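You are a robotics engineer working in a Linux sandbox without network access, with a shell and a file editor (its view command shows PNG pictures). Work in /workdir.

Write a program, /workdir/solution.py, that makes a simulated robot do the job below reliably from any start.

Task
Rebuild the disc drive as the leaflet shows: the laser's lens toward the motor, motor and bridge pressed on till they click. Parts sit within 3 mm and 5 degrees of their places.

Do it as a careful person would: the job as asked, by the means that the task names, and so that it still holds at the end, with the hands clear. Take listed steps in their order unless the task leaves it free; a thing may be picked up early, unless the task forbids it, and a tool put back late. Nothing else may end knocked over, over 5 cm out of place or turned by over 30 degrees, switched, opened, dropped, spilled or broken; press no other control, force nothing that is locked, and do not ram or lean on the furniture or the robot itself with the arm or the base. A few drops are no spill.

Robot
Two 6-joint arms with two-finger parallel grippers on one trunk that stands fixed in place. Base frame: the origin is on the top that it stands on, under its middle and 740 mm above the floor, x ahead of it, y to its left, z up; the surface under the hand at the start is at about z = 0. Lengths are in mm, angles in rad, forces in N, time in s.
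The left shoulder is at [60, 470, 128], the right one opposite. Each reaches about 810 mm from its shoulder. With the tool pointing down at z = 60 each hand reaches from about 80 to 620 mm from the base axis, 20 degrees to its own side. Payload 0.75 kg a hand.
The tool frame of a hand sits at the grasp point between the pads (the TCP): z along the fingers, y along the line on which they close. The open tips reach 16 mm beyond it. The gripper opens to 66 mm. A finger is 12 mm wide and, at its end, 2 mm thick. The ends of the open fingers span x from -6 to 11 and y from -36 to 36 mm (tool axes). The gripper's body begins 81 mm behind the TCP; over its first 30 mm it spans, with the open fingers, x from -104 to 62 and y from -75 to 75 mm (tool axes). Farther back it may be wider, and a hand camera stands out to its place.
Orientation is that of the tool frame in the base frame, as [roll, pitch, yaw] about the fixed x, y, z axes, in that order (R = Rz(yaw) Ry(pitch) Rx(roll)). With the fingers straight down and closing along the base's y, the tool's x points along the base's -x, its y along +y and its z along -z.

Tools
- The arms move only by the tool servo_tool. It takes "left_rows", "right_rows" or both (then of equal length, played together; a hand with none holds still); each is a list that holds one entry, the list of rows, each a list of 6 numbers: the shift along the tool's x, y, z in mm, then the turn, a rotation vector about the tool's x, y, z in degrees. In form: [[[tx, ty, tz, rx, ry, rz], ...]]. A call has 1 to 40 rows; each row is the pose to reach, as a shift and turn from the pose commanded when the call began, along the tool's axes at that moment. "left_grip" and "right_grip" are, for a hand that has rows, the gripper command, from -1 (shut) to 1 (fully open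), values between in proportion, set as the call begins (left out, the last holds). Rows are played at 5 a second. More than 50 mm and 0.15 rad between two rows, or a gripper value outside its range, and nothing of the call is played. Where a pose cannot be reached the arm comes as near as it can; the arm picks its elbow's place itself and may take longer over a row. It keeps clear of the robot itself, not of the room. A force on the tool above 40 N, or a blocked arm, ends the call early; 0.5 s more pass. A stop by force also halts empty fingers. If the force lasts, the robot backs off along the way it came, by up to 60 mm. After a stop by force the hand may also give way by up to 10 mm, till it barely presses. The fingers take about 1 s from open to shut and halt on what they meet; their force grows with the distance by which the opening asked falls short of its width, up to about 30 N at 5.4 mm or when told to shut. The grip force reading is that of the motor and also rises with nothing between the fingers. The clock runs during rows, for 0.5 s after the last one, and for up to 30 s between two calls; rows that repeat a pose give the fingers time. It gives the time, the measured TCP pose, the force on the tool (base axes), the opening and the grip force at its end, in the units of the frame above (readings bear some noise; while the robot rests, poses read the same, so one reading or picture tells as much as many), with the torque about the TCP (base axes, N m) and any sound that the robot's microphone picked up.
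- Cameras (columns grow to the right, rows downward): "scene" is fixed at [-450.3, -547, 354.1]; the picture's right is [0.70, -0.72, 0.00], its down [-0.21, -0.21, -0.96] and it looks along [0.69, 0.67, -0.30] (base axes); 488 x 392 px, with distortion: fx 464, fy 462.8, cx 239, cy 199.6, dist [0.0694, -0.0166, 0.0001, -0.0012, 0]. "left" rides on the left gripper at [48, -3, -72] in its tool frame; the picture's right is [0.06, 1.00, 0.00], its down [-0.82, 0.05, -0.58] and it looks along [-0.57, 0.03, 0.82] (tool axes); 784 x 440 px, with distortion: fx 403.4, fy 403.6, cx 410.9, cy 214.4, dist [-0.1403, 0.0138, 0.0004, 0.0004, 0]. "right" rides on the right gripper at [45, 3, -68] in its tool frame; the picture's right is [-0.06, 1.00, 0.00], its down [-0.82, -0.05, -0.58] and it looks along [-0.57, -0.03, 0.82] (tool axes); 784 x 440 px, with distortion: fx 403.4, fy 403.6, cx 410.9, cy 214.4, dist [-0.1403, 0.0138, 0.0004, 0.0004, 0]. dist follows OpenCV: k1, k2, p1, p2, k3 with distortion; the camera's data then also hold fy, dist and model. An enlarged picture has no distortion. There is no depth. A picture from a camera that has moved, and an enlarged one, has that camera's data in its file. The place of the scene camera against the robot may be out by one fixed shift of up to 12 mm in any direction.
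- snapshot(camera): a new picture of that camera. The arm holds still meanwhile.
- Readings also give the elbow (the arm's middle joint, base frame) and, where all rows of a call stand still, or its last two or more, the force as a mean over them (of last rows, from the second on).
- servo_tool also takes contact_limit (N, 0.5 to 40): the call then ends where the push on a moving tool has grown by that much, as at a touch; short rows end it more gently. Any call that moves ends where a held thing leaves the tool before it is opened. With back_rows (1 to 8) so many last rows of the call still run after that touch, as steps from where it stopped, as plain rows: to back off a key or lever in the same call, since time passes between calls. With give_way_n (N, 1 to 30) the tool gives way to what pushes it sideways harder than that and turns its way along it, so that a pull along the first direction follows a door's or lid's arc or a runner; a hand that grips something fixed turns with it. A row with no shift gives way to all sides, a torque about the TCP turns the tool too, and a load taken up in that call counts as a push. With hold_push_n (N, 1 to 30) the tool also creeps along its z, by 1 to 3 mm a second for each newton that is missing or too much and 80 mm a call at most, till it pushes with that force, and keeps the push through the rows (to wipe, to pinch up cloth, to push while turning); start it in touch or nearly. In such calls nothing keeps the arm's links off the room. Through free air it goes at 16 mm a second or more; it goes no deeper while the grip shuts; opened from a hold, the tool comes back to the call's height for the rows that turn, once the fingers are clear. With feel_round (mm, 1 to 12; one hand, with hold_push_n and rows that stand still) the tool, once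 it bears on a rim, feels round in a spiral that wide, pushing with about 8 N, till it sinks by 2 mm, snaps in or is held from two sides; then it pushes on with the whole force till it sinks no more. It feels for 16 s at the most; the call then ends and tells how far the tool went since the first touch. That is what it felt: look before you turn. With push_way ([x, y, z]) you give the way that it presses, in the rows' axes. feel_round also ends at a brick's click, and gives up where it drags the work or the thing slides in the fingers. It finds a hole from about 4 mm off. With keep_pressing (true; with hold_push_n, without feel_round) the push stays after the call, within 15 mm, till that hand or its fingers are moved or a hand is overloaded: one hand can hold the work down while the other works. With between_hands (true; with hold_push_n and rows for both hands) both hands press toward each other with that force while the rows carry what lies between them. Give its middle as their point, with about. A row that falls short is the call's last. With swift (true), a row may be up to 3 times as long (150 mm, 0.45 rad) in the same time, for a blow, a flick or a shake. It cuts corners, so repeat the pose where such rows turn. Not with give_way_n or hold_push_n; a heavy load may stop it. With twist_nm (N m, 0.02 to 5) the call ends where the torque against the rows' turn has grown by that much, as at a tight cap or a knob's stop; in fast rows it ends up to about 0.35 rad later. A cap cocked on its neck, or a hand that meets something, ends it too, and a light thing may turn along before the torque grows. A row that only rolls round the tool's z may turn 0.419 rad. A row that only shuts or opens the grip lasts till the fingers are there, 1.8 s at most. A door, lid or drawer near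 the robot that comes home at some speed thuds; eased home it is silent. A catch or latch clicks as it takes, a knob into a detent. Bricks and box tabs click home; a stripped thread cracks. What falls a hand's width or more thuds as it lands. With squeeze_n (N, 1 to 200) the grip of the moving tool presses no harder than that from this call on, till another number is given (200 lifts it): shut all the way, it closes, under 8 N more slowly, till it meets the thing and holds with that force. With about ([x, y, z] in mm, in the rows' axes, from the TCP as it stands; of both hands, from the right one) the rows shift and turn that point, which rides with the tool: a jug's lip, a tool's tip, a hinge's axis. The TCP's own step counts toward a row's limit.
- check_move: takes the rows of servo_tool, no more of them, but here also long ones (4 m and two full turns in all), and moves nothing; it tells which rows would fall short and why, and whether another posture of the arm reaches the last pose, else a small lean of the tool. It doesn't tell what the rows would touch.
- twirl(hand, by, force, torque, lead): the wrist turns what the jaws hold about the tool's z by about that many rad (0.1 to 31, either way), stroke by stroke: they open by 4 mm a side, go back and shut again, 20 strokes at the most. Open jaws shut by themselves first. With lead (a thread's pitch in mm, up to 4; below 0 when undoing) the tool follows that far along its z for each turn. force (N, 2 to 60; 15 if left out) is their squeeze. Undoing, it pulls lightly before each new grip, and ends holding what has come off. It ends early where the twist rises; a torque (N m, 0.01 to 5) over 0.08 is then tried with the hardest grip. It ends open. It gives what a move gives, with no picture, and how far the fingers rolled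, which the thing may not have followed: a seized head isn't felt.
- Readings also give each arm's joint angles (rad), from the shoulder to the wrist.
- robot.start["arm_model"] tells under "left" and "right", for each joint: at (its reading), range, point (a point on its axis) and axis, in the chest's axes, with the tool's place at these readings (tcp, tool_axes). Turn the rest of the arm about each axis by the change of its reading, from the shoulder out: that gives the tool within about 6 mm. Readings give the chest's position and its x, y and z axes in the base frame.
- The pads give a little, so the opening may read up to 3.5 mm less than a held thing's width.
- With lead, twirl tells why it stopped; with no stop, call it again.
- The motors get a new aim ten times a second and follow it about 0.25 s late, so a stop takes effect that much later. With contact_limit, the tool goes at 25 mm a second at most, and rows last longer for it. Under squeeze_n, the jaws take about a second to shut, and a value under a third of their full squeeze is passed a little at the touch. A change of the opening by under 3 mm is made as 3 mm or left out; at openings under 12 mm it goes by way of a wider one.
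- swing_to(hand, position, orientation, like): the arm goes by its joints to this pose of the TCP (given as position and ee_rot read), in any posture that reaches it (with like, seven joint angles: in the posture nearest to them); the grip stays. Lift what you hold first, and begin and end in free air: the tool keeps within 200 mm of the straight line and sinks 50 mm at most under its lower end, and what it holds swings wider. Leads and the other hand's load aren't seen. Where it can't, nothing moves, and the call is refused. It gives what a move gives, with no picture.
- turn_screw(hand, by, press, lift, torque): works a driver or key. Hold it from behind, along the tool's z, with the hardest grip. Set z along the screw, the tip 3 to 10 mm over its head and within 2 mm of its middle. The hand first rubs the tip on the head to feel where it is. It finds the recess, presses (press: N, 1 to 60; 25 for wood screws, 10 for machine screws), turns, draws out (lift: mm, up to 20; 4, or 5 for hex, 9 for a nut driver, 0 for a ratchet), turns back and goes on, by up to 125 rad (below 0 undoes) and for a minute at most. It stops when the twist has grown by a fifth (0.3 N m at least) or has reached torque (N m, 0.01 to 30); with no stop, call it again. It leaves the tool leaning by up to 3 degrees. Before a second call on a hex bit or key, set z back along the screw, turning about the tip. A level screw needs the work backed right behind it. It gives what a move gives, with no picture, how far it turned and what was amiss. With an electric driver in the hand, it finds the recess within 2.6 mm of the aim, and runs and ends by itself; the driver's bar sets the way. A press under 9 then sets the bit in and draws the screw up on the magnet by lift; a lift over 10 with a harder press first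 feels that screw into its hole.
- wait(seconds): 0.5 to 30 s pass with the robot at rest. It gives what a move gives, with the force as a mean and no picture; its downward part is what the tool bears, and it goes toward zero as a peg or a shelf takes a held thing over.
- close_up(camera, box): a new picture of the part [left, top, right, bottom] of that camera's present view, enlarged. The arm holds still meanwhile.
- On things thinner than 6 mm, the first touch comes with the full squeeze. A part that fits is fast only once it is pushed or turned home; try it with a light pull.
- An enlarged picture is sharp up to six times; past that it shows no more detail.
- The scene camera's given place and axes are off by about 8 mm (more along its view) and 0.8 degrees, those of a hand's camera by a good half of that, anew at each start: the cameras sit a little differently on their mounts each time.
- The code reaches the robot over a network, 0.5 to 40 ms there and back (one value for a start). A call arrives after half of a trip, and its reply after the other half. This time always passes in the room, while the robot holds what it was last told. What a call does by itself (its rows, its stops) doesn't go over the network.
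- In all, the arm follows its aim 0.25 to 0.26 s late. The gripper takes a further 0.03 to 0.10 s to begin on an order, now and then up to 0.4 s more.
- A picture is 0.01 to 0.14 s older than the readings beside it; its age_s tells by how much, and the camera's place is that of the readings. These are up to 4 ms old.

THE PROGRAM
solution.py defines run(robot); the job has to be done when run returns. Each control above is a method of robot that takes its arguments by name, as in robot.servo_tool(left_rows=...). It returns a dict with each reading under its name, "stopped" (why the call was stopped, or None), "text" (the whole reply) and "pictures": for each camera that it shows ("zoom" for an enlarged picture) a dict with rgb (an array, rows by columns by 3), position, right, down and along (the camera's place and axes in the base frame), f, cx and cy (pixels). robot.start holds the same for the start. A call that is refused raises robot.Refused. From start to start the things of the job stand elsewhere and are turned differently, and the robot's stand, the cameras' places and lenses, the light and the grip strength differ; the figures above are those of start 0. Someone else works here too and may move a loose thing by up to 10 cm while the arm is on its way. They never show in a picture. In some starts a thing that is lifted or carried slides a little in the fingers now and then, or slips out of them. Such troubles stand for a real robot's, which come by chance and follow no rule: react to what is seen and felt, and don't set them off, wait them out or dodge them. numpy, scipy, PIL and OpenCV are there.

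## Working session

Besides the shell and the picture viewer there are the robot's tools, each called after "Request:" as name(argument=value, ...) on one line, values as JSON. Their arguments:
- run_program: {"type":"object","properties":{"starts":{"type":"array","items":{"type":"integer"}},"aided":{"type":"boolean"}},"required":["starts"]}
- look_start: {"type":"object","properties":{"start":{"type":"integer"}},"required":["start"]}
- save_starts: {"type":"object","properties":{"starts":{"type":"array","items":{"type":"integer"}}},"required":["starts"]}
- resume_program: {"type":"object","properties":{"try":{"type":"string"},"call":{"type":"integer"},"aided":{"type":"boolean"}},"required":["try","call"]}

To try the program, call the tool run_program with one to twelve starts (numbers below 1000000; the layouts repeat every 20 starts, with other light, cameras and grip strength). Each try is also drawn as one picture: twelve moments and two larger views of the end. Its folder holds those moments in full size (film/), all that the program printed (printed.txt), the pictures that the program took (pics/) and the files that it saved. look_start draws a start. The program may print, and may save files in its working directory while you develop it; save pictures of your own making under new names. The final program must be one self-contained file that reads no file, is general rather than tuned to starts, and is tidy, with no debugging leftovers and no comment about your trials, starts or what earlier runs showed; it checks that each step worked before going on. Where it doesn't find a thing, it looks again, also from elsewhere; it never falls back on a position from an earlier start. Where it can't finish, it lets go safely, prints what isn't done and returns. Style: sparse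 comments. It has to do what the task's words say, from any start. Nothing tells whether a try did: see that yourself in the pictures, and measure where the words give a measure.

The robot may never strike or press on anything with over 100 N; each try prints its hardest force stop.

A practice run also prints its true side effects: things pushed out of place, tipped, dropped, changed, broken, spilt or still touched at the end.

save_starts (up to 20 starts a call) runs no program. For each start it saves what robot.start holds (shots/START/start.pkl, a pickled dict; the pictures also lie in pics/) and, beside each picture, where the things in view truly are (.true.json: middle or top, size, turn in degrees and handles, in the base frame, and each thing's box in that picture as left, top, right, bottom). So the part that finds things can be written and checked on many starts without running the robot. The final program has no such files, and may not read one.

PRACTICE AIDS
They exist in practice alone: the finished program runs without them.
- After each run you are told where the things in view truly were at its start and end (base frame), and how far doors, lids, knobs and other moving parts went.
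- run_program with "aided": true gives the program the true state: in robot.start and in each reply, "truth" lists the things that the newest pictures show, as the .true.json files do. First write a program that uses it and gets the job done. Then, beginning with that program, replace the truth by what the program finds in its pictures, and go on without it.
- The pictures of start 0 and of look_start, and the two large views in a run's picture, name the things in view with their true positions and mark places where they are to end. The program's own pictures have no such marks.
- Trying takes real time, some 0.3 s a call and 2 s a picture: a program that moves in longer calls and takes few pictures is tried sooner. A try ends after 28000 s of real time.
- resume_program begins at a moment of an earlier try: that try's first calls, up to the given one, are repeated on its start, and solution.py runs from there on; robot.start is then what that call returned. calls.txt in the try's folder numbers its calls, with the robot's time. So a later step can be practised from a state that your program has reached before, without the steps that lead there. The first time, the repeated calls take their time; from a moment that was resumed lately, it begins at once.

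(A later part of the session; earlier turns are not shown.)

```bash
cd /workdir && cat src/b_parts.py src/c_arm.py
```

```text
from a_vision import *

# ---------------------------------------------------------------- the drive
# The bench frame lies on the table under the middle of the chassis, x toward the leaflet.
# A part's own frame lies in the middle of its underside, with the bench's axes once it is fitted.

FLOOR, STANDS, DECK_LEVEL, TOWER_TOP = 11.3, 16.0, 23.2, 50.0
POSTS = [(48, 42), (-48, 42), (48, 2), (-48, 2)]
PINS = {"small gear": (-15.5, -46), "large gear": (-46, -46)}
SIDES = (-1, 1)


def span(side, a, b):
    return sorted((side * a, side * b))


def loop(corners):
    return list(zip(corners, corners[1:] + corners[:1]))


def oblong(x0, x1, y0, y1, z):
    return loop([(x0, y0, z), (x1, y0, z), (x1, y1, z), (x0, y1, z)])


def chassis_shape(with_board):
    solids = [(-75, 75, -85, 85, 8, FLOOR, GREY), (73, 75, -85, 85, FLOOR, 20, DARK), (-75, -72, -85, 85, 8, 24, DARK),
              (24, 68, -78, -24, FLOOR, 12.8, GREEN), (48, -58, 9.9, 12.8, 25.5, GREY)]
    rings = []
    for s in SIDES:
        solids += [(-72, 75, *span(s, 83, 85), FLOOR, 20, DARK), (-31.8, -8.2, *span(s, 72.5, 82.9), FLOOR, TOWER_TOP, DARK),
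                   (-20, s * 77.6, 2.4, TOWER_TOP, 57.4, DARK)]
        rings += [(-20, s * 77.6, 1, 59)]
        for t in SIDES:
            solids += [(*span(t, 75.6, 83.7), *span(s, 50, 93.7), 8, 14, DARK), (*span(t, 45, 75.6), *span(s, 85.6, 93.7), 8, 14, DARK)]
    solids += [(x, y, 2.45, FLOOR, 30, GREY) for x, y in POSTS] + [(x, y, 1.9, FLOOR, 23.3, GREY) for x, y in PINS.values()]
    rings += [(x, y, 1, 32) for x, y in POSTS] + [(x, y, 0.8, 25.3) for x, y in PINS.values()]
    if with_board:
        solids += [(-150, 150, -340, 340, 0, 8, BOARD), (-50, 139, 14.5, 8, 15.5, DARK)]
        solids += [(x - 4, x + 4, 195, 265, 8, STANDS, DARK) for x in (-84, -16)] + [(56, 114, y - 4, y + 4, 8, STANDS, DARK) for y in (168, 272)]
    return Shape(solids, rings=rings)


def gear_shape(teeth, root, tip, paint):
    corners = [(spin(360 * k / teeth) @ [r, y, 5]).tolist() for k in range(teeth)
               for r, y in ((root, -1.15), (tip, -0.55), (tip, 0.55), (root, 1.15))]
    return Shape([(0, 0, 7, 5, 17, paint)], [(0, 0, root + 0.5, 0, 4.9, paint)], [(0, 0, 2.45, 16.3)], loop(corners), 0.8)


CHASSIS, BENCH = chassis_shape(False), chassis_shape(True)


class Kind:
    """A sort of part. grips: (direction of closing in degrees, width); tips: fingertip heights to try;
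    period: the turn after which it looks the same (0 if it is round); size: its radius seen from above."""

    def __init__(self, name, shape, size, grips, tips, period=0, count=1, squeeze=200):
        self.name, self.shape, self.size = name, shape, size
        self.grips, self.tips, self.period, self.count, self.squeeze = grips, tips, period, count, squeeze
        self.round = period < 90
        self.large = size > 25
        self.depths = (0, -2, 2, -4, 4, -6, 6) if self.large else (0, -2, 2)

    def phases(self, T):
        """A gear's pose for each way that its teeth may stand."""
        return [T @ pose(spin(a)) for a in (range(0, self.period, 4) if 0 < self.period < 90 else [0])]


DAMPER = Kind("damper", Shape([(0, 0, 7, 0, 12, YELLOW)], rings=[(0, 0, 3.75, 12), (0, 0, 3.75, 0)], step=0.8),
              8, [(0, 14)], (3.5, 5.5), count=4, squeeze=5)
SMALL_GEAR = Kind("small gear", gear_shape(18, 10.5, 12.5, RED), 12, [(0, 14)], (8.5, 10.5), period=20)
LARGE_GEAR = Kind("large gear", gear_shape(30, 17, 19, WHITE), 18, [(0, 14)], (8.5, 10.5), period=12)
DECK = Kind("deck", Shape(
    [(-56, 56, -28, 28, 0, 3.75, DARK), (-20, 0, 16.6, 3.75, 8.75, WHITE)] + [(-37.8, 40.1, *span(s, 25.6, 28), 3.75, 10.55, DARK) for s in SIDES],
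    [(0, 44, *span(s, 20.3, 23.8), 5, 8, DARK) for s in SIDES] + [(10.45, 39.9, *span(s, 16.35, 19.6), 3.75, 7.26, WHITE) for s in SIDES]
    + [(-20, 0, 14.75, 3.75, 8.77, DARK), (10.45, 13.7, -19.6, 19.6, 3.75, 7.26, WHITE), (36.5, 39.9, -19.6, 19.6, 3.75, 7.26, WHITE)],
    [(s * 48, t * 20, 3.1, 3.75) for s in SIDES for t in SIDES] + [(-20, 0, 14.75, 8.76)],
    oblong(13.7, 36.5, -16.35, 16.35, 7.3) + [((x, -18, 8.8), (x, 18, 8.8)) for x in (10.45, 39.9)], 1.5),
    28, [(90, 56)], (1.0, 3.5), period=360)
MOTOR = Kind("motor", Shape(
    [(0, 0, 13.15, 0, 12.55, BRASS), (0, 0, 13.55, 12.55, 15.85, DARK)], [(0, 0, 7.35, 15.85, 17, DARK), (0, 0, 4, 17, 19.8, DARK)],
    [(0, 0, 7.38, 15.95)], step=1), 14, [(0, 27)], (7.5, 9.5))
LASER = Kind("laser block", Shape(
    [(-10.7, 10.7, -15.85, 15.85, 0, 15.7, GREY)], [(3, 10.65, -13.08, 13.08, 15.7, 15.8, ORANGE), (-4.97, 0, 4.4, 15.7, 15.8, BLUE)],
    [(-4.97, 0, 4.51, 16.07)], oblong(3, 10.65, -13.08, 13.08, 15.85), 2.6, stress=6), 15, [(0, 22), (90, 32)], (7.5, 9.0), period=360)
BRIDGE = Kind("bridge", Shape(
    [(-20, 20, -85, 85, 0, 6.3, BLUE)] + [(*span(s, 17.75, 20), -68, 68, 6.3, 11.4, BLUE) for s in SIDES],
    rings=[(0, s * 77.6, 3, 6.3) for s in SIDES], step=1.5, bores=[(0, 22.3, 11.95, 0, 6.3)]), 26, [(0, 40)], (1.0, 3.5), period=360)
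CLAMP = Kind("disc clamp", Shape(
    [(0, 0, 10.9, 0, 6.1, WHITE), (0, 0, 15.2, 6.1, 8.7, WHITE), (0, 0, 9, 8.7, 19.7, WHITE)], [(0, 0, 6.05, 19.7, 20, DARK)],
    [(0, 0, 6.08, 20.3)], step=1), 15, [(0, 18)], (11.5, 13.5))
KINDS = [DAMPER, SMALL_GEAR, LARGE_GEAR, DECK, MOTOR, LASER, BRIDGE, CLAMP]


class Seat:
    """Where a part goes. depth: how far it sinks from first touch; base: the seat of the part that carries it;
    clicks: it has to be pressed home."""

    def __init__(self, kind, place, depth, base=None, clicks=False):
        self.kind, self.T, self.depth, self.base, self.clicks = kind, pose(p=place), depth, base, clicks
        self.part = None


def leaflet_steps():
    deck = Seat(DECK, (0, 22, DECK_LEVEL), 9)
    bridge = Seat(BRIDGE, (-20, 0, TOWER_TOP), 9, clicks=True)
    return [Seat(DAMPER, (x, y, FLOOR), 20.7) for x, y in POSTS] + [
        Seat(SMALL_GEAR, (*PINS["small gear"], FLOOR), 14), Seat(LARGE_GEAR, (*PINS["large gear"], FLOOR), 14), deck,
        Seat(MOTOR, (-20, 22, DECK_LEVEL + 3.75), 5, deck, clicks=True), Seat(LASER, (25.1, 22, DECK_LEVEL + 3.75), 5, deck), bridge,
        Seat(CLAMP, (-20, 22, TOWER_TOP - 1), 7.5, bridge)]
from a_vision import *

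# ---------------------------------------------------------------- arms

UPPER_ARM, FOREARM, HAND = np.array([59.5, 0.0, 300.0]), 300.0, 199.7
LOWEST = np.array([-3.0, -1.7, 0.55, -2.0, 0.25, -2.98])
HIGHEST = np.array([3.0, 1.16, 2.95, 2.0, 2.14, 2.98])
STIFFNESS = np.array([300.0, 300, 300, 110, 110, 110])
SCATTER = np.array([1.2, 2.0, 3.0, 2.0, 2.5, 3.0]) * 1e-3
BEARING = 11.0


class Trouble(Exception):
    """A step that did not work."""


class NoWay(Trouble):
    """A pose that the arm can't get to."""


class Gone(Trouble):
    """A part is not where it was."""


class Dropped(Gone):
    """A part has left the fingers."""


def about_y(a):
    c, s = np.cos(a), np.sin(a)
    return np.array([[c, 0, s], [0, 1, 0], [-s, 0, c]])


def about_z(a):
    c, s = np.cos(a), np.sin(a)
    return np.array([[c, -s, 0], [s, c, 0], [0, 0, 1]])


def downward(yaw, lean=0.0):
    """Fingers down, the camera looking toward yaw, the tips leaning that way (degrees)."""
    return spin(yaw) @ about_y(-np.radians(lean)) @ np.diag([-1.0, 1.0, -1.0])


def levers(q):
    """The loads on the shoulder and the elbow, about 1 at full stretch."""
    outer = np.sin(q[1] + q[2])
    return (UPPER_ARM @ [np.cos(q[1]), 0, np.sin(q[1])] + FOREARM * outer) / 500, outer


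def note(*words):  #dev
    if "LOG" in globals(): jot(len(LOG) - 1, *words)  #dev
    else: print(*words)  #dev
#dev
#dev
class Arm:
    """One arm, in the coordinates of its own readings. Its commands lead each joint by that joint's friction."""

    def __init__(self, robot, side):
        self.robot, self.side = robot, side
        self.shoulder = np.array([60.0, 470.0 if side == "left" else -470.0, 128.0])
        self.take(robot.start)
        self.command = self.forward(self.q - [0, 0.010, 0.004, 0, 0, 0])
        self.way = np.zeros(6)
        self.band = np.zeros((6, 2))
        self.band_doubt = np.array([np.diag([4e-3, h]) ** 2 for h in (7e-4, 2.5e-3, 1.5e-3, 7e-4, 7e-4, 7e-4)])
        self.sounds = []

    def links(self, q):
        """The elbow, the wrist and the tool's pose."""
        R = about_z(q[0]) @ about_y(q[1])
        elbow = self.shoulder + R @ UPPER_ARM
        R = R @ about_y(q[2])
        wrist = elbow + FOREARM * R[:, 2]
        R = R @ about_z(q[3]) @ about_y(q[4]) @ about_z(q[5])
        return elbow, wrist, pose(R, wrist + HAND * R[:, 2])

    def forward(self, q):
        return self.links(q)[2]

    def joints(self, T):
        w = T[:3, 3] - HAND * T[:3, 2] - self.shoulder
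        upper, d = np.linalg.norm(UPPER_ARM), np.linalg.norm(w)
        bend = np.arccos(np.clip((d * d - upper ** 2 - FOREARM ** 2) / (2 * upper * FOREARM), -1, 1))
        skew = np.arctan2(UPPER_ARM[0], UPPER_ARM[2])
        rise = np.arctan2(np.hypot(w[0], w[1]), w[2]) - np.arctan2(FOREARM * np.sin(bend), upper + FOREARM * np.cos(bend))
        waist = np.arctan2(w[1], w[0])
        R = (about_z(waist) @ about_y(rise + bend)).T @ T[:3, :3]
        return np.array([waist, rise - skew, bend + skew, np.arctan2(R[1, 2], R[0, 2]),
                         np.arccos(np.clip(R[2, 2], -1, 1)), np.arctan2(R[2, 1], -R[2, 0])])

    def lead(self, q):
        """How far the command has to be ahead of each joint: sag, and friction that grows with the load."""
        inner, outer = levers(q)
        middle = np.array([0, -20 * inner, -9 * outer, 0, 0, 0]) * 1e-3 + self.band[:, 0]
        half = np.array([2.3, 13.5 * inner, 6.5 * outer, 1.5, 2.2, 1.5]) * 1e-3 + self.band[:, 1]
        return middle + self.way * np.maximum(half, 0)

    def take(self, reply):
        self.read = pose(Rotation.from_euler("xyz", reply[self.side + "_ee_rot"]).as_matrix(), reply[self.side + "_position"])
        self.q = self.joints(self.read)
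        self.opening = reply[self.side + "_opening"]
        self.grip_force = reply[self.side + "_grasp_force"]
        self.force = np.array(reply[self.side + "_ft_force"])
        self.stopped = reply.get("stopped")

    def _rows(self, aims):
        rows, last = [], np.zeros(3)
        for T in inv(self.command) @ np.array(aims):
            turn = Rotation.from_matrix(T[:3, :3]).as_rotvec()
            last = min(turn, turn - 2 * np.pi * unit(turn), key=lambda v: np.linalg.norm(v - last))
            rows.append(np.r_[T[:3, 3], np.degrees(last)].round(4).tolist())
        return {self.side + "_rows": [rows]}

    def allows(self, path):
        """Whether the arm stays clear of the robot itself along these joint places."""
        aims = self._subdivided([self.forward(q) for q in path])
        try:
            return "short" not in self.robot.check_move(**self._rows(aims[::-1 - len(aims) // 40][::-1]))["text"]
        except self.robot.Refused:
            return False

    def play(self, aims, **options):
        """Sends commanded poses as they are; True if nothing stopped it."""
        try:
            reply = self.robot.servo_tool(**self._rows(aims), **options)
        except self.robot.Refused as refusal:
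            raise Trouble("a move was refused: %s" % refusal)
        self.take(reply)
        self.command = self.read if self.stopped else aims[-1]
        if not self.stopped and "out of reach" in reply["text"]:
            self.stopped, self.command = "out of reach", self.forward(self.q + self.lead(self.q))
        self.sounds += re.findall("snap|click|pop", str(reply.get("heard")))
        if reply.get("heard"): note("heard", reply["heard"])  #dev
        return not self.stopped

    def follow(self, path, learn=True, **options):
        """Goes through these joint places."""
        aims, q, turned_joints = [], self.q, np.zeros(6, bool)
        for goal in path:
            going = np.abs(goal - q) > 2.5e-4
            self.way = np.where(going, np.sign(goal - q), self.way)
            q, turned_joints = np.where(going, goal, q), turned_joints | going
            aims.append(self.forward(q + self.lead(q)))
        aims = self._subdivided(aims)
        before = self.q
        for k in range(0, len(aims), 20):
            if self.play(aims[k:k + 20], **options) and self.force[2] > BEARING:
                self.stopped = "it bears on something"
            if self.stopped:
                return False
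        if learn:
            self._learn(np.linalg.norm(q - before), q - self.q, turned_joints)
        return True

    def _subdivided(self, aims):
        rows, last = [], self.command
        for T in aims:
            x = gap(T, last)
            n = 1 + int(max(np.linalg.norm(x[:3]) / 48, np.linalg.norm(x[3:]) / 0.145))
            rows += [moved(last, x * k / n) for k in range(1, n + 1)]
            last = T
        return rows

    def _learn(self, travel, miss, turned_joints):
        """A small Kalman filter per joint for the middle and the half width of its dead band."""
        for j in range(6):
            self.band_doubt[j] += np.diag([(0.008 * travel) ** 2 + 9e-4 ** 2, (0.001 * travel) ** 2 + 1e-4 ** 2])
            if turned_joints[j]:
                h = np.array([1.0, self.way[j]])
                gain = self.band_doubt[j] @ h / (h @ self.band_doubt[j] @ h + SCATTER[j] ** 2)
                self.band[j] += gain * np.clip(miss[j], -0.015, 0.015)
                self.band_doubt[j] -= np.outer(gain, h @ self.band_doubt[j])

    def route(self, stops, pace, start=None):
        """Joint places through the stops, swinging round the shoulder and eased in and out; pace is in mm a row, for each leg."""
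        knots = [self.read if start is None else start] + list(stops)
        Q = np.array([self.joints(T) for T in knots])
        P = np.array([T[:3, 3] for T in knots]) - self.shoulder
        polar = np.c_[np.hypot(P[:, 0], P[:, 1]), np.unwrap(np.arctan2(P[:, 1], P[:, 0])), P[:, 2]]
        rows = np.maximum(np.linalg.norm(np.diff(P, axis=0), axis=1) / pace, np.abs(np.diff(Q, axis=0)).max(1) / 0.12)
        marks = np.r_[0, np.cumsum(rows + 1e-6)]
        path, done = [], 0.0
        while done < marks[-1]:
            done = min(marks[-1], done + min(1.0, 0.35 + done, 0.15 + 0.5 * (marks[-1] - done)))
            R = self.forward([np.interp(done, marks, column) for column in Q.T])[:3, :3]
            r, a, z = (np.interp(done, marks, column) for column in polar.T)
            path.append(self.joints(pose(R, self.shoulder + [r * np.cos(a), r * np.sin(a), z])))
        return path + path[-1:]

    def glide(self, stops, pace=35.0, **options):
        return self.follow(self.route(stops, pace), **options)

    def land(self, T, within=0.7, tries=3):
        """Comes to rest at T with every joint turning as it does on the way down, so that the way on down is true."""
        q = self.joints(T)
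        run = q - self.joints(raised(T, 9))
        run = np.where(run > -1e-3, 1, -1) * np.maximum(np.abs(run), 0.006)
        for _ in range(tries):
            far = int(np.linalg.norm(gap(self.forward(q - run), self.read)[:3]) / 14)
            start = [self.q + (q - run - self.q) * (k + 1) / (far + 1) for k in range(far)]
            if not self.follow(start + [q - k * run for k in (1, 1, 0.66, 0.33, 0, 0)]):
                return False
            miss = gap(T, self.read)
            if np.hypot(*miss[:2]) < within and abs(miss[2]) < 1.6:
                break
        return True

    def carry_on(self, shift, pace, **options):
        """Shifts the command, which keeps its lead."""
        n = 1 + int(np.linalg.norm(shift[:3]) / pace)
        return self.play([moved(self.command, shift * min(k / n, 1)) for k in range(1, n + 2)], **options)

    def grip(self, opening, rows=6, **options):
        """Sets the fingers (mm; 0 shuts them) while the arm holds still."""
        return self.play([self.command] * rows, **{self.side + "_grip": float(np.clip(opening / 33 - 1, -1, 1))}, **options)
```

```bash
cd /workdir && cat src/d_hand.py src/e_world.py
```

```text
from b_parts import *
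from c_arm import *

# ---------------------------------------------------------------- hands and their cameras

TIP = np.array([2.8, 0.0, 16.0])
MODEL_NOISE = np.linalg.inv(belief(0.6, 0.2))


def finger_edges(opening):
    lines = []
    for s in SIDES:
        inner, outer, far, near_root, far_root = [(x, s * (opening / 2 + y), z) for x, y, z in (
            (7.64, 0.09, 16), (7.64, 1.65, 16), (-2.06, -0.13, 15.5), (13.66, 14.66, -14), (-20.14, 4.94, -34))]
        lines += [(outer, near_root), (inner, far), (far, far_root), (inner, outer)]
    return Shape(lines=lines, step=1.0)


def hand_solids(opening, stroke=0.0):
    """A finger over its closing stroke, its root, the camera and the body, as half spaces n . (x, |y|, z) <= d."""
    def box(x0, x1, y0, y1, z0, z1):
        return [(-1, 0, 0, -x0), (1, 0, 0, x1), (0, -1, 0, -y0), (0, 1, 0, y1), (0, 0, -1, -z0), (0, 0, 1, z1)]
    w = opening / 2
    finger = [(0, 0, 1, 16), (0, 0, -1, 81), (0, -1, -0.1, stroke - w - 1.5), (0, 1, 0.434, w + 8.6), (1, 0, 0.2, 10.9), (-1, 0, 0.365, 7.9)]
    planes = np.array([finger, box(-35, 24.5, w + 3.5, w + 25, -81, -42.5), box(25, 80, -27, 27, -100, -56),
                       box(-104, 62, -75, 75, -150, -81)], float)
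    return planes / np.linalg.norm(planes[..., :3], axis=-1, keepdims=True)


class View:
    """A picture with the camera's and the tool's pose in the bench frame."""

    def __init__(self, picture, camera, tool):
        self.picture, self.camera, self.tool = picture, camera, tool
        self.back = inv(camera)
        self.anchored, self.height_doubt = False, 3.0

    def shows(self, P, margin=3):
        return self.picture.shows(apply(self.back, P).reshape(-1, 3), margin)

    def occluders(self, things):
        return [(thing.kind.shape, self.back @ thing.T, 0.6) for thing in things]


class Hand(Arm):
    """An arm in the bench frame. What it sees of the bench calibrates its joints; its fingers calibrate its camera."""

    def __init__(self, robot, side):
        super().__init__(robot, side)
        first = Picture(robot.start["pictures"][side])
        self.given_mount = self.mount = inv(self.read) @ first.given
        self.finger_fits = []
        u, v = np.meshgrid(np.arange(1.5, first.width, 4), np.arange(1.5, first.height, 4))
        self.rays = first.rays(np.dstack([u, v])).reshape(*u.shape, 3)
        self.cast, self.open_picture = first.cast, first
        first.covered = self._cover(first)
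        # The bench's pose, the joints' offsets, the tool's offset, and the give of shoulder and elbow.
        self.expected = np.r_[275.0, np.zeros(19)]
        self.spread = np.r_[90, 90, 4, np.radians([0.3, 0.3, 2] + [2.2] * 6), [1.5] * 3, np.radians([0.5] * 3 + [0.8] * 2)]
        self.x, self.covariance = self.expected.copy(), np.diag(self.spread ** 2)
        self.sightings = []
        self.anchor, self.residual = np.eye(4), np.zeros(6)
        self.barred, self.faults = [], 0

    def offsets(self, q, x):
        return x[6:12] + np.r_[0, x[18:] * levers(q), 0, 0, 0]

    def model(self, q, x):
        return inv(moved(np.eye(4), x[:6])) @ self.forward(q + self.offsets(q, x)) @ moved(np.eye(4), x[12:18]) @ self.mount

    def local(self, camera):
        """What the last sighting showed beyond the model; it holds only nearby."""
        return self.residual * np.exp(-np.sum((gap(camera, self.anchor) * [1, 1, 1, 150, 150, 150]) ** 2) / 150 ** 2)

    def camera(self):
        C = self.model(self.q, self.x)
        return moved(C, self.local(C))

    def tool(self):
        return self.camera() @ inv(self.mount)

    def from_base(self):
        return inv(moved(np.eye(4), self.x[:6]))

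    def posture(self, T):
        """The joint readings at which the tool is at T, or None if it can't get there."""
        C = T @ self.mount
        C = moved(C, -self.local(C))
        wanted = moved(np.eye(4), self.x[:6]) @ C @ inv(moved(np.eye(4), self.x[12:18]) @ self.mount)
        true = self.joints(wanted)
        q = true - self.offsets(true - self.offsets(true, self.x), self.x)
        return q if true[2] > 0.3 and (q > LOWEST).all() and (q < HIGHEST).all() else None

    def reading(self, T):
        q = self.posture(T)
        if q is None:
            raise NoWay("a pose is out of reach")
        return self.forward(q)

    def bear(self, force, point):
        """Bears straight down with so many newtons at a point of the tool. The joints are soft, so each is led by its share."""
        heights = jacobian(lambda q: apply(self.model(q, self.x) @ inv(self.mount), point)[2:], self.q)[0]
        torques = -force * heights / 1000
        self.way = np.clip(torques, -1, 1)
        last, aim = self.command, self.forward(self.q + self.lead(self.q) + torques / STIFFNESS)
        n = 1 + int(np.linalg.norm(gap(aim, last)[:3]) / 6)
        return self.play([moved(last, gap(aim, last) * min(k / n, 1)) for k in range(1, n + 3)])

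    def feel(self, force, width):
        """Lets the tool down and feels round under a light push until it sinks."""
        down = unit(gap(self.reading(raised(self.tool(), -10)), self.reading(self.tool()))[:3])
        self.play([self.command] * 5, hold_push_n=force, feel_round=width, push_way=(down @ self.command[:3, :3]).round(4).tolist())
        note("felt", self.stopped and self.stopped[25:90], self.force)  #dev
        self.command = self.read
        if not self.stopped:
            # Only a stop makes the commanded pose known again.
            self.carry_on(np.r_[30 * down, 0, 0, 0], 2.5, contact_limit=3)
            note("synced", self.stopped and self.stopped[:60], self.force)  #dev

    def bar(self, T):
        """Keeps later plans away from a pose that could not be reached."""
        self.barred += [q for q in [self.posture(T)] if q is not None]

    def doubt(self):
        """The covariance of the camera's pose."""
        C = self.model(self.q, self.x)
        J = jacobian(lambda x: gap(self.model(self.q, x), C), self.x)
        return 2 * J @ self.covariance @ J.T + MODEL_NOISE

    def viewpoint(self, target, R, distance, above=16.0):
        """The tool pose with orientation R that shows the target so many degrees above the picture's middle."""
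        ray = np.array([0, -np.sin(np.radians(above)), np.cos(np.radians(above))])
        return pose(R, target - R @ apply(self.mount, ray * distance))

    def look(self, things=(), holding=None):
        """Takes a picture; things may hide the bench, and so may the held (kind, pose in the tool frame)."""
        picture = Picture(self.robot.snapshot(camera=self.side)["pictures"][self.side])
        self.read = picture.given @ inv(self.given_mount)
        self.q = self.joints(self.read)
        if len(self.finger_fits) < 3 and self.opening > 60:
            self._find_fingers(picture)
        picture.covered = self._cover(picture)
        picture.balance(self.cast)
        self.cast = picture.cast
        others = [(thing.kind.shape, inv(self.camera()) @ thing.T, 1.0) for thing in things]
        if holding:
            others.append((holding[0].shape, inv(self.mount) @ holding[1], 1.5))
        anchored = self._find_bench(picture, others)
        view = View(picture, self.camera(), self.tool())
        view.anchored, view.height_doubt = anchored, min(np.sqrt(self.doubt()[2, 2]), 4.0)
        if "NOTES" in globals(): NOTES.append(("view", len(LOG) - 1, self.side, view.camera, self.mount, self.opening, self.cast, anchored, view.height_doubt, [(t.kind.name, t.T, bool(t.seat), t.quality) for t in things]))  #dev
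        return view

    def _find_fingers(self, picture):
        edges, guess, prior = finger_edges(self.opening), inv(self.given_mount), belief(6, 0.3)
        starts = [inv(self.mount)] if self.finger_fits else [
            locate(picture, edges, moved(guess, np.r_[0, 0, d, 0, 0, 0]), prior, 50, tries=2).T for d in (-12, -6, 0, 6, 12)]
        fit = max((refine(picture, edges, T, guess, prior, scales=(10, 6, 4, 2.5, 1.8)) for T in starts), key=lambda f: f.score)
        note("fingers", self.side, round(fit.score, 2), inv(fit.T)[:3, 3].round(2))  #dev
        if fit.score > 0.72:
            self.finger_fits.append((fit.score, gap(inv(fit.T), self.given_mount)))
            scores, shifts = zip(*self.finger_fits)
            self.mount = moved(self.given_mount, np.average(shifts, 0, np.array(scores) ** 12))

    def _cover(self, picture):
        covered = np.zeros(self.rays.shape[:2], bool)
        for s in SIDES:
            eye, d = self.mount[:3, 3] * [1, s, 1], self.rays @ self.mount[:3, :3].T * [1, s, 1]
            for planes in hand_solids(self.opening)[:2]:
                rate = d @ planes[:, :3].T
                t = (planes[:, 3] - planes[:, :3] @ eye) / rate
                covered |= np.where(rate < 0, t, 0).max(-1) < np.where(rate > 0, t, np.inf).min(-1)
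        covered = cv2.resize(np.uint8(covered), (picture.width, picture.height), interpolation=cv2.INTER_NEAREST)
        return cv2.dilate(covered, np.ones((9, 9))) > 0

    def _find_bench(self, picture, others):
        guess = inv(self.camera())
        A = jacobian(lambda x: gap(inv(moved(inv(guess), x)), guess), np.zeros(6))
        doubt = A @ self.doubt() @ A.T
        prior = np.linalg.inv(doubt)
        shift = np.sqrt(np.trace(doubt[:2, :2]))
        pixels = shift * picture.f / max(guess[2, 3], 150)
        if pixels > 22 and picture.shows(apply(guess, CHASSIS.cloud)).mean() < 0.3:
            return False
        if pixels > 22:
            fit = self._search_chassis(picture, guess, min(2.5 * shift, 170))
            if fit.score > 0.45:
                fit = refine(picture, BENCH, fit.T, guess, prior / 4, others, (3, 1.8))
        elif pixels > 2:
            fit = locate(picture, BENCH, guess, prior, min(3 * pixels, 45), others, tries=2)
        else:
            fit = refine(picture, BENCH, guess, guess, prior, others)
        if len(self.sightings) < 5 or fit.score < 0.6:
            shaken = shake(picture, BENCH, fit.T if fit.count else guess, others, 8 if len(self.sightings) < 5 or fit.score < 0.45 else 2)
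            if shaken.score > fit.score + 0.04:
                note("shaken", round(fit.score, 2), round(shaken.score, 2))  #dev
                fit = fittest([fit, refine(picture, BENCH, shaken.T, guess, prior / 4, others, (3, 1.8))])
        note("bench", self.side, round(pixels, 1), round(fit.score, 2), fit.count, gap(inv(fit.T), inv(guess))[:3].round(1))  #dev
        if fit.score < 0.45 or fit.count < 60:
            return False
        A = jacobian(lambda x: gap(inv(moved(inv(fit.T), x)), fit.T), np.zeros(6))
        H = A.T @ fit.information @ A
        sighting = (self.q, inv(fit.T), H @ np.linalg.inv(np.eye(6) + MODEL_NOISE @ H))
        self.sightings.append(sighting)
        self._calibrate()
        if fit.score > 0.6 and fit.count > 400 and np.linalg.norm(gap(inv(fit.T), self.model(self.q, self.x))[:3]) > 4:
            note("recalibrating")  #dev
            self.sightings = [(q, seen, W / 50) for q, seen, W in self.sightings[-5:-1]] + [sighting]
            self._calibrate()
        self.anchor = self.model(self.q, self.x)
        self.residual = gap(inv(fit.T), self.anchor)
        return True

    def _search_chassis(self, picture, guess, reach):
        starts = [guess]
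        for reach in (reach, 12):
            middle = starts[0]
            poses = [middle @ pose(spin(a)) for a in (-9, -4.5, 0, 4.5, 9)]
            poses = [moved(T, np.r_[T[:3, 3] * k, 0, 0, 0]) for T in poses for k in (0, -0.07, 0.07)]
            starts = [T for _, T in match(picture, CHASSIS, poses, reach)[:3]]
        fits = [locate(picture, CHASSIS, T, belief(20, 5), 14, tries=1) for T in starts]
        return max((refine(picture, CHASSIS, f.T, f.T, belief(20, 5), scales=(8, 5, 3, 1.8)) for f in fits), key=lambda f: f.score)

    def _calibrate(self):
        for _ in range(4 if len(self.sightings) < 6 else 1):
            H = np.diag(self.spread ** -2.0)
            g = H @ (self.x - self.expected)
            for q, seen, W in self.sightings[:6] + self.sightings[6:][-30:]:
                miss = gap(self.model(q, self.x), seen)
                J = jacobian(lambda x: gap(self.model(q, x), seen), self.x)
                if len(self.sightings) > 5:
                    W = W / (1 + miss @ W @ miss / 40)
                H += J.T @ W @ J
                g += J.T @ W @ miss
            self.covariance = np.linalg.inv(H)
            self.x = self.x - self.covariance @ g
from d_hand import *

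# ---------------------------------------------------------------- finding things

AREA = (-320, 230, -490, 430)
LEAFLET_FOOT, LEAFLET_SLOPE, LEAFLET_HEIGHT = 170.0, 193 / 265, 265.0


class Thing:
    def __init__(self, kind, T, quality=0.0):
        self.kind, self.T, self.quality = kind, T, quality
        self.merit = self.edges = self.colours = 0.0
        self.seat, self.failures = None, 0

    def middle(self):
        return apply(self.T, self.kind.shape.centre)

    def cloud(self):
        return apply(self.T, self.kind.shape.cloud)


def better(*things):
    return max(things, key=lambda t: t.quality)


def levelled(kind, T):
    """For a round part, the same pose with its y axis level; the right way up if both ends are alike."""
    if kind is DAMPER and T[2, 2] < 0:
        T = T @ pose(rot([np.pi, 0, 0]), 2 * kind.shape.centre)
    if kind.period == 0 and tilt(T) > 3:
        T = T @ pose(about_z(np.arctan2(T[2, 1], T[2, 0])))
    return T


def rests(kind, upright):
    """Orientations in which a part may be found."""
    if upright:
        return [spin(a) for a in ([0] if kind.round else range(0, 360, 10 if kind.large else 15))]
    if kind.large:
        return [spin(a) @ rot(np.radians(v)) for a in range(0, 360, 10) for v in ((12, 0, 0), (-12, 0, 0), (0, 8, 0), (0, -8, 0))]
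    tipped = lambda way, angle: spin(way) @ about_y(np.radians(angle))
    if kind.round:
        angles = (30, 90) if kind is DAMPER else (18, 36, 65, 90, 125)
        return [tipped(w, a) for a in angles for w in range(0, 360, 20)] + [tipped(0, 180)]
    return ([tipped(w, 24) @ spin(a) for w in range(0, 360, 60) for a in range(0, 360, 20)] + [tipped(w, 180) for w in range(0, 360, 20)]
            + [tipped(w, 90) @ spin(a) for w in range(0, 360, 20) for a in range(0, 360, 90)])


class World:
    """What is known of the things on the bench."""

    def __init__(self):
        self.things = []
        self.duds = []
        self.leaflet_ys = np.arange(-300.0, 301, 15)

    def others(self, thing):
        return [t for t in self.things if t is not thing]

    def ground(self, P, without=None):
        """The height of the table, the fixture or a fitted part under each point."""
        above = np.c_[np.reshape(P, (-1, 3))[:, :2], np.full(np.size(P) // 3, 200.0)]
        drop = np.minimum(BENCH.cast(above, -UP)[1], 200)
        for thing in self.others(without):
            if thing.seat:
                drop = np.minimum(drop, thing.kind.shape.cast(apply(inv(thing.T), above), -thing.T[2, :3])[1])
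        return 200 - drop

    def leaflet(self):
        z, y = np.meshgrid(np.arange(0, LEAFLET_HEIGHT + 1, 15), self.leaflet_ys)
        return np.c_[LEAFLET_FOOT + LEAFLET_SLOPE * z.ravel(), y.ravel(), z.ravel()]

    def trim_leaflet(self, view):
        """The leaflet does not stand where the table shows behind its foot."""
        y, z = np.meshgrid(self.leaflet_ys, [15, 25, 35.0])
        green = view.picture.paints(apply(view.back, np.dstack([LEAFLET_FOOT + LEAFLET_SLOPE * z, y, z])))[..., TABLE]
        self.leaflet_ys = self.leaflet_ys[(green.min(0) < 0.7) | (np.abs(self.leaflet_ys) < 120)]

    def spots(self, view, kind, inside):
        """Places in the picture that have about a part's colours and size, the likeliest first."""
        cell, level = 2.5, 10 + kind.shape.centre[2]
        if not hasattr(view, "plan"):
            x, y = np.meshgrid(np.arange(*AREA[:2], cell), np.arange(*AREA[2:], cell), indexing="ij")
            view.floor = np.dstack([x, y, np.full_like(x, 15)])
            view.plan = view.picture.paints(apply(view.back, view.floor))
        paints = np.unique(kind.shape.paint)
        blob = np.zeros(view.plan.shape[:2], np.float32)
        for group, size in [(paints, kind.size)] + [([p], kind.size / 2) for p in paints if p == ORANGE]:
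            seen = np.minimum(view.plan[..., group].sum(-1), 1).astype(np.float32)
            inner, outer = (cv2.GaussianBlur(seen, (0, 0), k * size / cell) for k in (0.45, 1.5))
            blob = np.maximum(blob, inner - outer)
        peaks = (blob > 0.22) & (blob >= cv2.dilate(blob, np.ones((int(kind.size / cell) * 2 + 1,) * 2)))
        P = view.floor[peaks][np.argsort(-blob[peaks])]
        eye = view.camera[:3, 3]
        P = eye + (P - eye) * (level - eye[2]) / (15 - eye[2])
        on_leaflet = (P[:, 0] > LEAFLET_FOOT + 8) & (np.abs(P[:, 1:2] - self.leaflet_ys).min(1) < 10)
        in_chassis = (np.abs(P[:, :2]) < [88, 98]).all(1)
        return P[~on_leaflet & (inside | ~in_chassis) & (np.linalg.norm(P - eye, axis=1) < 520)]

    def rested(self, view, kind, T, level):
        """T moved along the line of sight until the part lies on that level."""
        ray = apply(T, kind.shape.centre) - view.camera[:3, 3]
        return pose(T[:3, :3], T[:3, 3] + ray * (level - apply(T, kind.shape.cloud)[:, 2].min()) / ray[2])

    def judge(self, view, kind, T, prior, others, thorough=False):
        """Fits a part from a guess (bench frame). Its quality counts both edges and colours."""
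        guess, prior = view.back @ T, turned(prior, view.back)
        fits = [refine(view.picture, kind.shape, G, G, prior, others, (9, 5, 3, 1.8)) for G in kind.phases(guess)]
        if thorough:
            guess = guess if kind.period == 360 else fittest(fits).T
            fits.append(locate(view.picture, kind.shape, guess, prior, 14, others, 2, kind.depths))
        fit = fittest(fits)
        if fit.count < 20:
            return Thing(kind, T)
        thing = Thing(kind, levelled(kind, view.camera @ fit.T))
        thing.merit, thing.edges, thing.colours = fit.merit, fit.score, max(match(view.picture, kind.shape, [fit.T], 0)[0][0], 0)
        thing.quality = thing.edges * np.sqrt(thing.colours) - np.interp(tilt(thing.T), [6, 12, 90, 180], [0, 0.04, 0.08, 0.2])
        return thing

    def hiders(self, view, without=None):
        return view.occluders(t for t in self.others(without) if t.seat) + [(CHASSIS, view.back, -1.0)]

    def recognise(self, view, kind, spot, reach, without=None, passes=(True, False)):
        """The part of that kind that best explains the picture within reach of the spot: upright, or else tipped."""
        others = self.hiders(view, without)
        best = Thing(kind, pose(p=spot))
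        for upright in passes:
            poses = [view.back @ pose(R, spot - R @ kind.shape.centre) for R in rests(kind, upright)]
            ranked = [(s, T) for s, T in match(view.picture, kind.shape, poses, reach) if s > 0.2]
            for k, (_, T) in enumerate(ranked[:(1 if kind.round else 3) if upright else 5]):
                if kind.large:
                    T = match(view.picture, kind.shape, [T @ pose(spin(a)) for a in range(-6, 7, 2)], 8)[0][1]
                T = view.camera @ T
                around = apply(T, kind.shape.centre) + kind.size * np.array([[0, 0, 0], [1, 0, 0], [-1, 0, 0], [0, 1, 0], [0, -1, 0]])
                levels = np.unique(self.ground(around, without).round())[:3]
                for level in np.unique(np.r_[levels, [STANDS] * kind.large]) if upright else levels[:1]:
                    prior = belief([6, 6, view.height_doubt + 0.7], [1, 1, 10]) if upright else belief([6, 6, 4], 15)
                    best = better(best, self.judge(view, kind, self.rested(view, kind, T, level), prior, others))
            if kind.large and best.edges > 0.3 and best.quality < 0.62:
                best = better(best, self.slid(view, best, others))
            if kind.period == 360 and best.quality > 0.15:
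                best = better(best, self.judge(view, kind, best.T, belief(5, 4), others, thorough=True))
            if best.quality > 0.7:
                break
        return best

    def slid(self, view, thing, others):
        """A long part looks much the same when shifted along its length or turned end for end, so those are tried too."""
        kind = thing.kind
        length = np.ptp(kind.shape.cloud, axis=0)[:2]
        along, prior = np.eye(3)[np.argmax(length)], turned(belief(4, 3), view.back)
        guesses = [view.back @ thing.T @ pose(spin(a), d * along) for a in (0, 180) for d in np.arange(-0.3, 0.31, 0.04) * length.max()]
        fit = fittest(refine(view.picture, kind.shape, G, G, prior, others, (10, 5, 2)) for G in guesses)
        return self.judge(view, kind, view.camera @ fit.T, belief(4, 3), others)

    def settled(self, view, thing, without=None):
        """A slight tilt is hard to see, so a part that fits about as well lying level is taken to be level."""
        kind, T = thing.kind, thing.T
        if tilt(T) > 10:
            return thing
        R = rot(unit(np.cross(T[:3, 2], UP)) * np.radians(tilt(T))) @ T[:3, :3]
        level = pose(R, thing.middle() - R @ kind.shape.centre)
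        floors = np.r_[0, 8, FLOOR, STANDS if kind.large else 8, self.ground(thing.middle(), without)]
        floor = floors[np.argmin(np.abs(floors - level[2, 3]))]
        doubt = view.height_doubt if abs(floor - level[2, 3]) < 3 + view.height_doubt else None
        level = self.judge(view, kind, self.rested(view, kind, level, floor) if doubt else level,
                           belief([4, 4, doubt or 4], [0.4, 0.4, 5]), self.hiders(view, without), thorough=True)
        return level if level.merit > thing.merit - 0.07 else thing

    def review(self, view, without=None):
        """Forgets the loose parts that are plainly no longer where they were."""
        for thing in self.others(without):
            if thing.seat or not view.shows(thing.cloud()[::5], 10).all() or np.linalg.norm(thing.middle() - view.camera[:3, 3]) > 400:
                continue
            outline, bare = (Outline(view.picture, thing.kind.shape, view.back @ thing.T, hiders) for hiders in (
                view.occluders(self.others(thing)) + [(CHASSIS, view.back, 0.0)], ()))
            if len(outline.P) > 0.8 * len(bare.P) and match(view.picture, thing.kind.shape, [view.back @ thing.T], 10)[0][0] < 0.15:
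                note("gone", thing.kind.name, describe(thing))  #dev
                self.things.remove(thing)

    def notice(self, view, inside=False):
        """Adds the missing parts that the picture shows."""
        self.trim_leaflet(view)
        for upright in (True, False):
            for kind in self.missing():
                for spot in self.spots(view, kind, inside)[:kind.count + (4 if upright else 2)]:
                    if any(t.quality > (0.55 if upright else 0.45) and self.covers(t, spot) for t in self.things):
                        continue
                    if any(k is kind and np.linalg.norm(spot - p) < 15 for k, p in self.duds):
                        continue
                    thing = self.recognise(view, kind, spot, 45 if kind.large else 8, passes=[upright])
                    if thing.quality > 0.3: note("  spot", kind.name, spot.round(), describe(thing))  #dev
                    if thing.quality > 0.38:
                        self.add(self.settled(view, thing))

    @staticmethod
    def covers(thing, point):
        local = np.abs(apply(inv(thing.T), point) - thing.kind.shape.centre)
        return (local < np.ptp(thing.kind.shape.cloud, axis=0) / 2 + 5).all()

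    def add(self, thing):
        rivals = [t for t in self.things if self.covers(t, thing.middle()) or self.covers(thing, t.middle())]
        rivals = [t for t in rivals if not t.seat or t.kind is thing.kind]
        if any(t.seat or t.quality >= thing.quality for t in rivals):
            return
        self.things = [t for t in self.things if t not in rivals] + [thing]
        same = sorted((t for t in self.things if t.kind is thing.kind), key=lambda t: (not t.seat, -t.quality))
        self.things = [t for t in self.things if t not in same[thing.kind.count:]]

    def missing(self, least=0.5):
        return [k for k in sorted(KINDS, key=lambda k: not k.large) if sum(t.kind is k and (t.quality > least or bool(t.seat)) for t in self.things) < k.count]


def describe(t):  #dev
    return "%s yaw %.1f tilt %.1f q %.2f (e %.2f m %.2f c %.2f)" % (t.T[:3, 3].round(1), np.degrees(np.arctan2(t.T[1, 0], t.T[0, 0])), tilt(t.T), t.quality, t.edges, t.merit, t.colours)  #dev
```

```bash
cd /workdir && cat src/f_plan.py
```

```text
from e_world import *

# ---------------------------------------------------------------- planning

LEANS = (0, 10, -10, 17, -17, 24, -24, 31, -31, 38, -38)
ROOMY = 7.0
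ELBOW_LIMIT = 520.0
PARKS = {"left": (330, 340, 230), "right": (230, -400, 250)}
CORNERS = np.array([(x, y, z) for x0, x1, y1, z in ((25, 80, 27, -56), (-104, 62, 75, -81)) for x in (x0, x1) for y in (-y1, y1)], float)


def column(middle, radius, bottom, top):
    a, z = np.meshgrid(np.arange(0, 2 * np.pi, 9 / radius), np.arange(top, bottom - 1, -16))
    return np.c_[middle[0] + radius * np.cos(a.ravel()), middle[1] + radius * np.sin(a.ravel()), z.ravel()]


def thinned(P, cell=2.5):
    return P[np.unique(np.floor(P / cell) @ [1e6, 1e3, 1], return_index=True)[1]]


def box_planes(kind, G):
    """The box round a part that lies at G, as half spaces."""
    normals = np.vstack([G[:3, :3].T, -G[:3, :3].T])
    return np.c_[normals, (apply(G, kind.shape.cloud) @ normals.T).max(0)]


def depth_in(solids, P):
    """About how far the nearest point is outside the convex solids."""
    if not len(P):
        return 99.0
    return float((np.tensordot(P, solids[..., :3], (1, 2)) - solids[..., 3]).max(2).min())


def grip_pose(yaw, lean, tip):
    """The tool's pose in the frame of the part that it holds."""
    R = downward(yaw, lean)
    return pose(R, tip * UP - R @ TIP)


def backed(T, distance):
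    return T @ pose(p=(0, 0, -distance))


class Plan:
    """A way to carry a part: the tool's pose at the pick, and the part's pose at the other end."""

    def __init__(self, cost, hand, width, pick, goal):
        self.cost, self.hand, self.width, self.pick, self.goal = cost, hand, width, pick, goal


class Space:
    """The room that a hand has, with one thing left out."""

    def __init__(self, world, hand, without=None):
        self.world, self.hand, self.without = world, hand, without
        base = hand.from_base()
        self.shoulder = apply(base, hand.shoulder)
        self.mast = apply(base, np.zeros(3))
        idle = apply(base, PARKS["right" if hand.side == "left" else "left"])
        clouds = [BENCH.cloud[BENCH.cloud[:, 2] > 9], world.leaflet(), column(self.mast, 60, 0, 420), column(self.shoulder, 50, 80, 220),
                  column(self.shoulder, 110, 0, 80), column(idle, 90, idle[2] + 60, idle[2] + 250)]
        self.cloud = thinned(np.vstack(clouds + [t.cloud() for t in world.others(without)]))

    def clearance(self, T, opening, stroke=0.0, load=None, cloud=None):
        """Millimetres between the hand, with its load, and anything else."""
        cloud = self.cloud if cloud is None else cloud
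        P = (cloud - T[:3, 3]) @ T[:3, :3]
        P = P[(np.abs(P - [-10, 0, -50]) < [130, 110, 130]).all(1)]
        solids = hand_solids(opening, stroke)
        folded = np.c_[P[:, 0], np.abs(P[:, 1]), P[:, 2]]
        near = (np.abs(P[:, :2]) < [60, 80]).all(1)
        room = min(depth_in(solids[:2], folded[near]), depth_in(solids[2:], folded[P[:, 2] < -30]) - 4, apply(T, CORNERS)[:, 2].min() - 12)
        return room if load is None else min(room, depth_in(load[None], P))

    def footing(self, T, opening, stroke):
        """The height of the fingertips over what is under them."""
        tips = apply(T, [(x, s * (opening / 2 + y), 16) for x in (-4.5, 10.2) for s in SIDES for y in (4.2, -stroke)])
        return (tips[:, 2] - self.world.ground(tips, self.without)).min()

    def cramped(self, q):
        """Whether the forearm is at the mast, or the elbow at the wall on the left."""
        elbow, wrist, _ = self.hand.links(q + self.hand.offsets(q, self.hand.x))
        return np.hypot(*np.linspace(elbow, wrist, 5)[:, :2].T).min() < 115 or apply(self.hand.from_base(), elbow)[1] > ELBOW_LIMIT

    def strain(self, T):
        """How awkward a pose is for the arm; infinite if it is out of reach or the arm has no room."""
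        q = self.hand.posture(T)
        if q is None or self.cramped(q) or any((np.abs(q - barred) < 0.15).all() for barred in self.hand.barred):
            return np.inf
        margin = np.minimum(q - LOWEST, HIGHEST - q)
        return 12 * np.maximum(0.2 - margin, 0).sum() + 6 * max(1.1 - q[2], 0) + 0.3 * abs(q[5])

    def cost(self, T, opening, stroke, headroom):
        """Grows as a pose gets tight or awkward."""
        strain = self.strain(T)
        if np.isfinite(strain):
            strain = max(strain, self.strain(raised(T, headroom)) - 1)
        if not np.isfinite(strain):
            return np.inf
        room = self.clearance(T, opening, stroke)
        footing = self.footing(T, opening, stroke)
        return strain + max(ROOMY - room, 0) + 6 * max(1 - room, 0) + 2 * max(2 - footing, 0) + 6 * max(-footing, 0)

    def ascent(self, E, height):
        """Stops that take the fingertips from E up to that height: straight up as far as the arm reaches, then drawing in or out."""
        rise = max(height + 16 - E[2, 3], 0)
        top, inward = raised(E, rise), unit((self.shoulder - E[:3, 3]) * [1, 1, 0])
        if rise == 0 or self.hand.posture(top) is not None:
            return [top]
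        lower = [raised(E, z) for z in np.arange(rise - 10, 0, -10)]
        drawn = [pose(top[:3, :3], top[:3, 3] + d * inward) for d in (25, -25, 50, -50, 80, -80, 120)]
        lower, drawn = ([S for S in stops if self.hand.posture(S) is not None][:1] for stops in (lower, drawn))
        return (lower or [E]) + drawn

    def way(self, T, opening, load=None, pace=35.0):
        """Joint places that lead to T: straight up, across at the lowest safe height, and straight down."""
        hand, here = self.hand, self.hand.tool()
        far = np.linalg.norm((T - here)[:2, 3])
        hub = self.shoulder + 330 * unit(-self.shoulder * [1, 1, 0] + [100, 0, 0])
        best, most = None, -4.0
        for height, via in [(h, False) for h in (0, 50, 70, 90, 115, 150)] + [(h, True) for h in (110, 160, 210)]:
            if height == 0 and far > 25 and min(here[2, 3], T[2, 3]) < 62:
                continue
            middle = [pose(downward(np.degrees(np.arctan2(*(hub - self.shoulder)[1::-1]))), [*hub[:2], height])] * via
            postures = [hand.posture(S) for S in self.ascent(here, height) + middle + self.ascent(T, height)[::-1] + [T]]
            if any(q is None for q in postures[1:]):
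                continue
            stops = [hand.read if q is None else hand.forward(q) for q in postures]
            across = hand.route(stops[1:-1], 20.0, start=stops[0])
            if any(((q < LOWEST - 0.04) | (q > HIGHEST + 0.04)).any() or self.cramped(q) for q in across[4:]):
                continue
            room = min(self.clearance(hand.model(q, hand.x) @ inv(hand.mount), opening, 0, load) for q in across)
            if room > most:
                path = hand.route(stops, np.minimum(pace, [18.0] + [pace] * (len(stops) - 2) + [18.0]))
                if hand.allows(path):
                    best, most = path, room
            if most > (14 if far > 25 else 1):
                break
        if best is None:
            hand.bar(T)
            raise NoWay("there is no free way")
        return best


def grips(kind):
    """(yaw in the part's frame, width) of each way to close on a part."""
    if kind.round:
        return [(yaw, kind.grips[0][1]) for yaw in range(0, 360, 15)]
    return [(way + turn, width) for way, width in kind.grips for turn in (90, 270)]


def open_for(width):
    return min(width + 14, 66)


def loosened(width):
    return min(width + 7, 64)


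def plan_carry(world, hands, thing, goals, active, leans=LEANS, keep=None):
    """The cheapest way to carry a thing to one of the goals. goals(grip in the part's frame) gives (extra cost, pose) pairs.
    keep is a tool pose that the hand in use is already near."""
    kind, best = thing.kind, Plan(np.inf, None, 0, None, None)
    own = thinned(thing.cloud())
    for hand in sorted(hands, key=lambda h: h is not active):
        space = Space(world, hand, thing)
        for lean in leans:
            for k, tip in enumerate(kind.tips):
                base = 0.09 * abs(lean) + 0.7 * k + 1.0 * (hand is not active) + 2.0 * hand.faults
                if base >= best.cost:
                    continue
                picks = []
                for yaw, width in grips(kind):
                    grip = grip_pose(yaw, lean, tip + 5 * np.sin(np.radians(abs(lean))))
                    T, opening = thing.T @ grip, open_for(width)
                    if T[2, 2] > -0.7 or hand.posture(backed(T, 45)) is None:
                        continue
                    cost = base + space.cost(T, opening, (opening - width) / 2, 40) + 12 * abs(T[2, 1])
                    if keep is not None and hand is active:
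                        cost += min(np.linalg.norm(gap(T, keep)[3:]) * 8, 2.0) - 2.0
                    if cost < best.cost and space.clearance(T, opening, cloud=own) > 0.5:
                        picks.append((cost, yaw, width, grip, T))
                for cost, yaw, width, grip, T in sorted(picks, key=lambda p: p[0])[:1 if kind.round and tilt(thing.T) < 10 else 6]:
                    for extra, goal in goals(grip):
                        if cost + extra < best.cost:
                            place = goal @ grip
                            total = cost + extra + space.cost(place, loosened(width), 4, 45) + 0.25 * np.linalg.norm(gap(place, T)[3:])
                            if total < best.cost:
                                best = Plan(total, hand, width, T, goal)
    return best


def seat_goals(seat):
    turns = range(0, 360, 15) if seat.kind.round else [0]
    return lambda grip: [(0.0, seat.T @ pose(spin(a))) for a in turns]


def resting_goals(world, thing):
    """Free places on the board, with the part as near upright as the grip allows."""
    kind = thing.kind
    x, y = np.meshgrid(np.arange(-110.0, 111, 20), np.arange(-310.0, 311, 20))
    spots = np.c_[x.ravel(), y.ravel()]
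    taken = np.vstack([BENCH.cloud[BENCH.cloud[:, 2] > 9]] + [t.cloud() for t in world.others(thing)])[::4, :2]
    room = np.linalg.norm(spots[:, None] - taken, axis=2).min(1) - kind.shape.radius
    room[(np.abs(spots) < [90, 100]).all(1)] = -99
    worth = np.minimum(room, 45) - 0.08 * np.linalg.norm(spots - [-20, np.copysign(200, thing.T[1, 3])], axis=1)
    spots = spots[np.argsort(-worth)[:2]]

    def goals(grip):
        found = []
        for lean in (0, 20, -20, 34, -34):
            for yaw in range(0, 360, 30):
                R = downward(yaw, lean) @ grip[:3, :3].T
                slope = tilt(pose(R))
                rights = slope < 33 or slope < tilt(thing.T) - 45
                if rights or abs(slope - tilt(thing.T)) < 15:
                    cost, low = 0.06 * abs(lean) + (0.1 * slope if rights else 25), (kind.shape.cloud @ R[2]).min()
                    found += [(cost + 0.4 * k, pose(R, np.r_[spot - (R @ kind.shape.centre)[:2], 8 - low])) for k, spot in enumerate(spots)]
        return sorted(found, key=lambda pair: pair[0])[:48]
    return goals


class Survey:
    """Chooses views that show what has not been seen yet, nearest to a place first."""

    def __init__(self, world, focus, spread):
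        x, y = np.meshgrid(np.arange(*AREA[:2], 25.0), np.arange(*AREA[2:], 25.0))
        self.world, self.P = world, np.c_[x.ravel(), y.ravel(), np.full(x.size, 12.0)]
        behind = (self.P[:, 0] > LEAFLET_FOOT) & (np.abs(self.P[:, 1]) < 130)
        self.worth = ~behind / (1 + (np.linalg.norm(self.P[:, :2] - focus[:2], axis=1) / spread) ** 4)

    def shown(self, picture, camera):
        C = apply(inv(camera), self.P)
        ray = self.P - camera[:3, 3]
        far = np.linalg.norm(ray, axis=1)
        return picture.shows(C, 22) * np.clip((480 - far) / 100, 0, 1) * np.clip((-ray[:, 2] / far - 0.5) / 0.2, 0, 1)

    def saw(self, view):
        self.worth *= 1 - 0.9 * self.shown(view.picture, view.camera)

    def next_view(self, hands, active):
        best = (0.0, None, None)
        chosen = np.argsort(-self.worth)[:120]
        targets = thinned(self.P[chosen], 70)
        for hand in hands:
            space, views = Space(self.world, hand), []
            for target in targets:
                outward = np.degrees(np.arctan2(*(target - space.shoulder)[1::-1]))
                for turn in (0, 50, -50, 100, -100, 160):
                    for lean in (-14, 8):
                        T = hand.viewpoint(target, downward(outward + turn, lean), 270, 14)
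                        gain = self.worth @ self.shown(hand.open_picture, T @ hand.mount)
                        views.append((gain * (1.0 if hand is active else 0.6) * (1 - abs(turn) / 900), T))
            for gain, T in sorted(views, key=lambda pair: -pair[0]):
                if gain <= best[0]:
                    break
                if space.strain(T) < 4 and space.clearance(T, 66) > 25:
                    best = (gain, hand, T)
        return best
```

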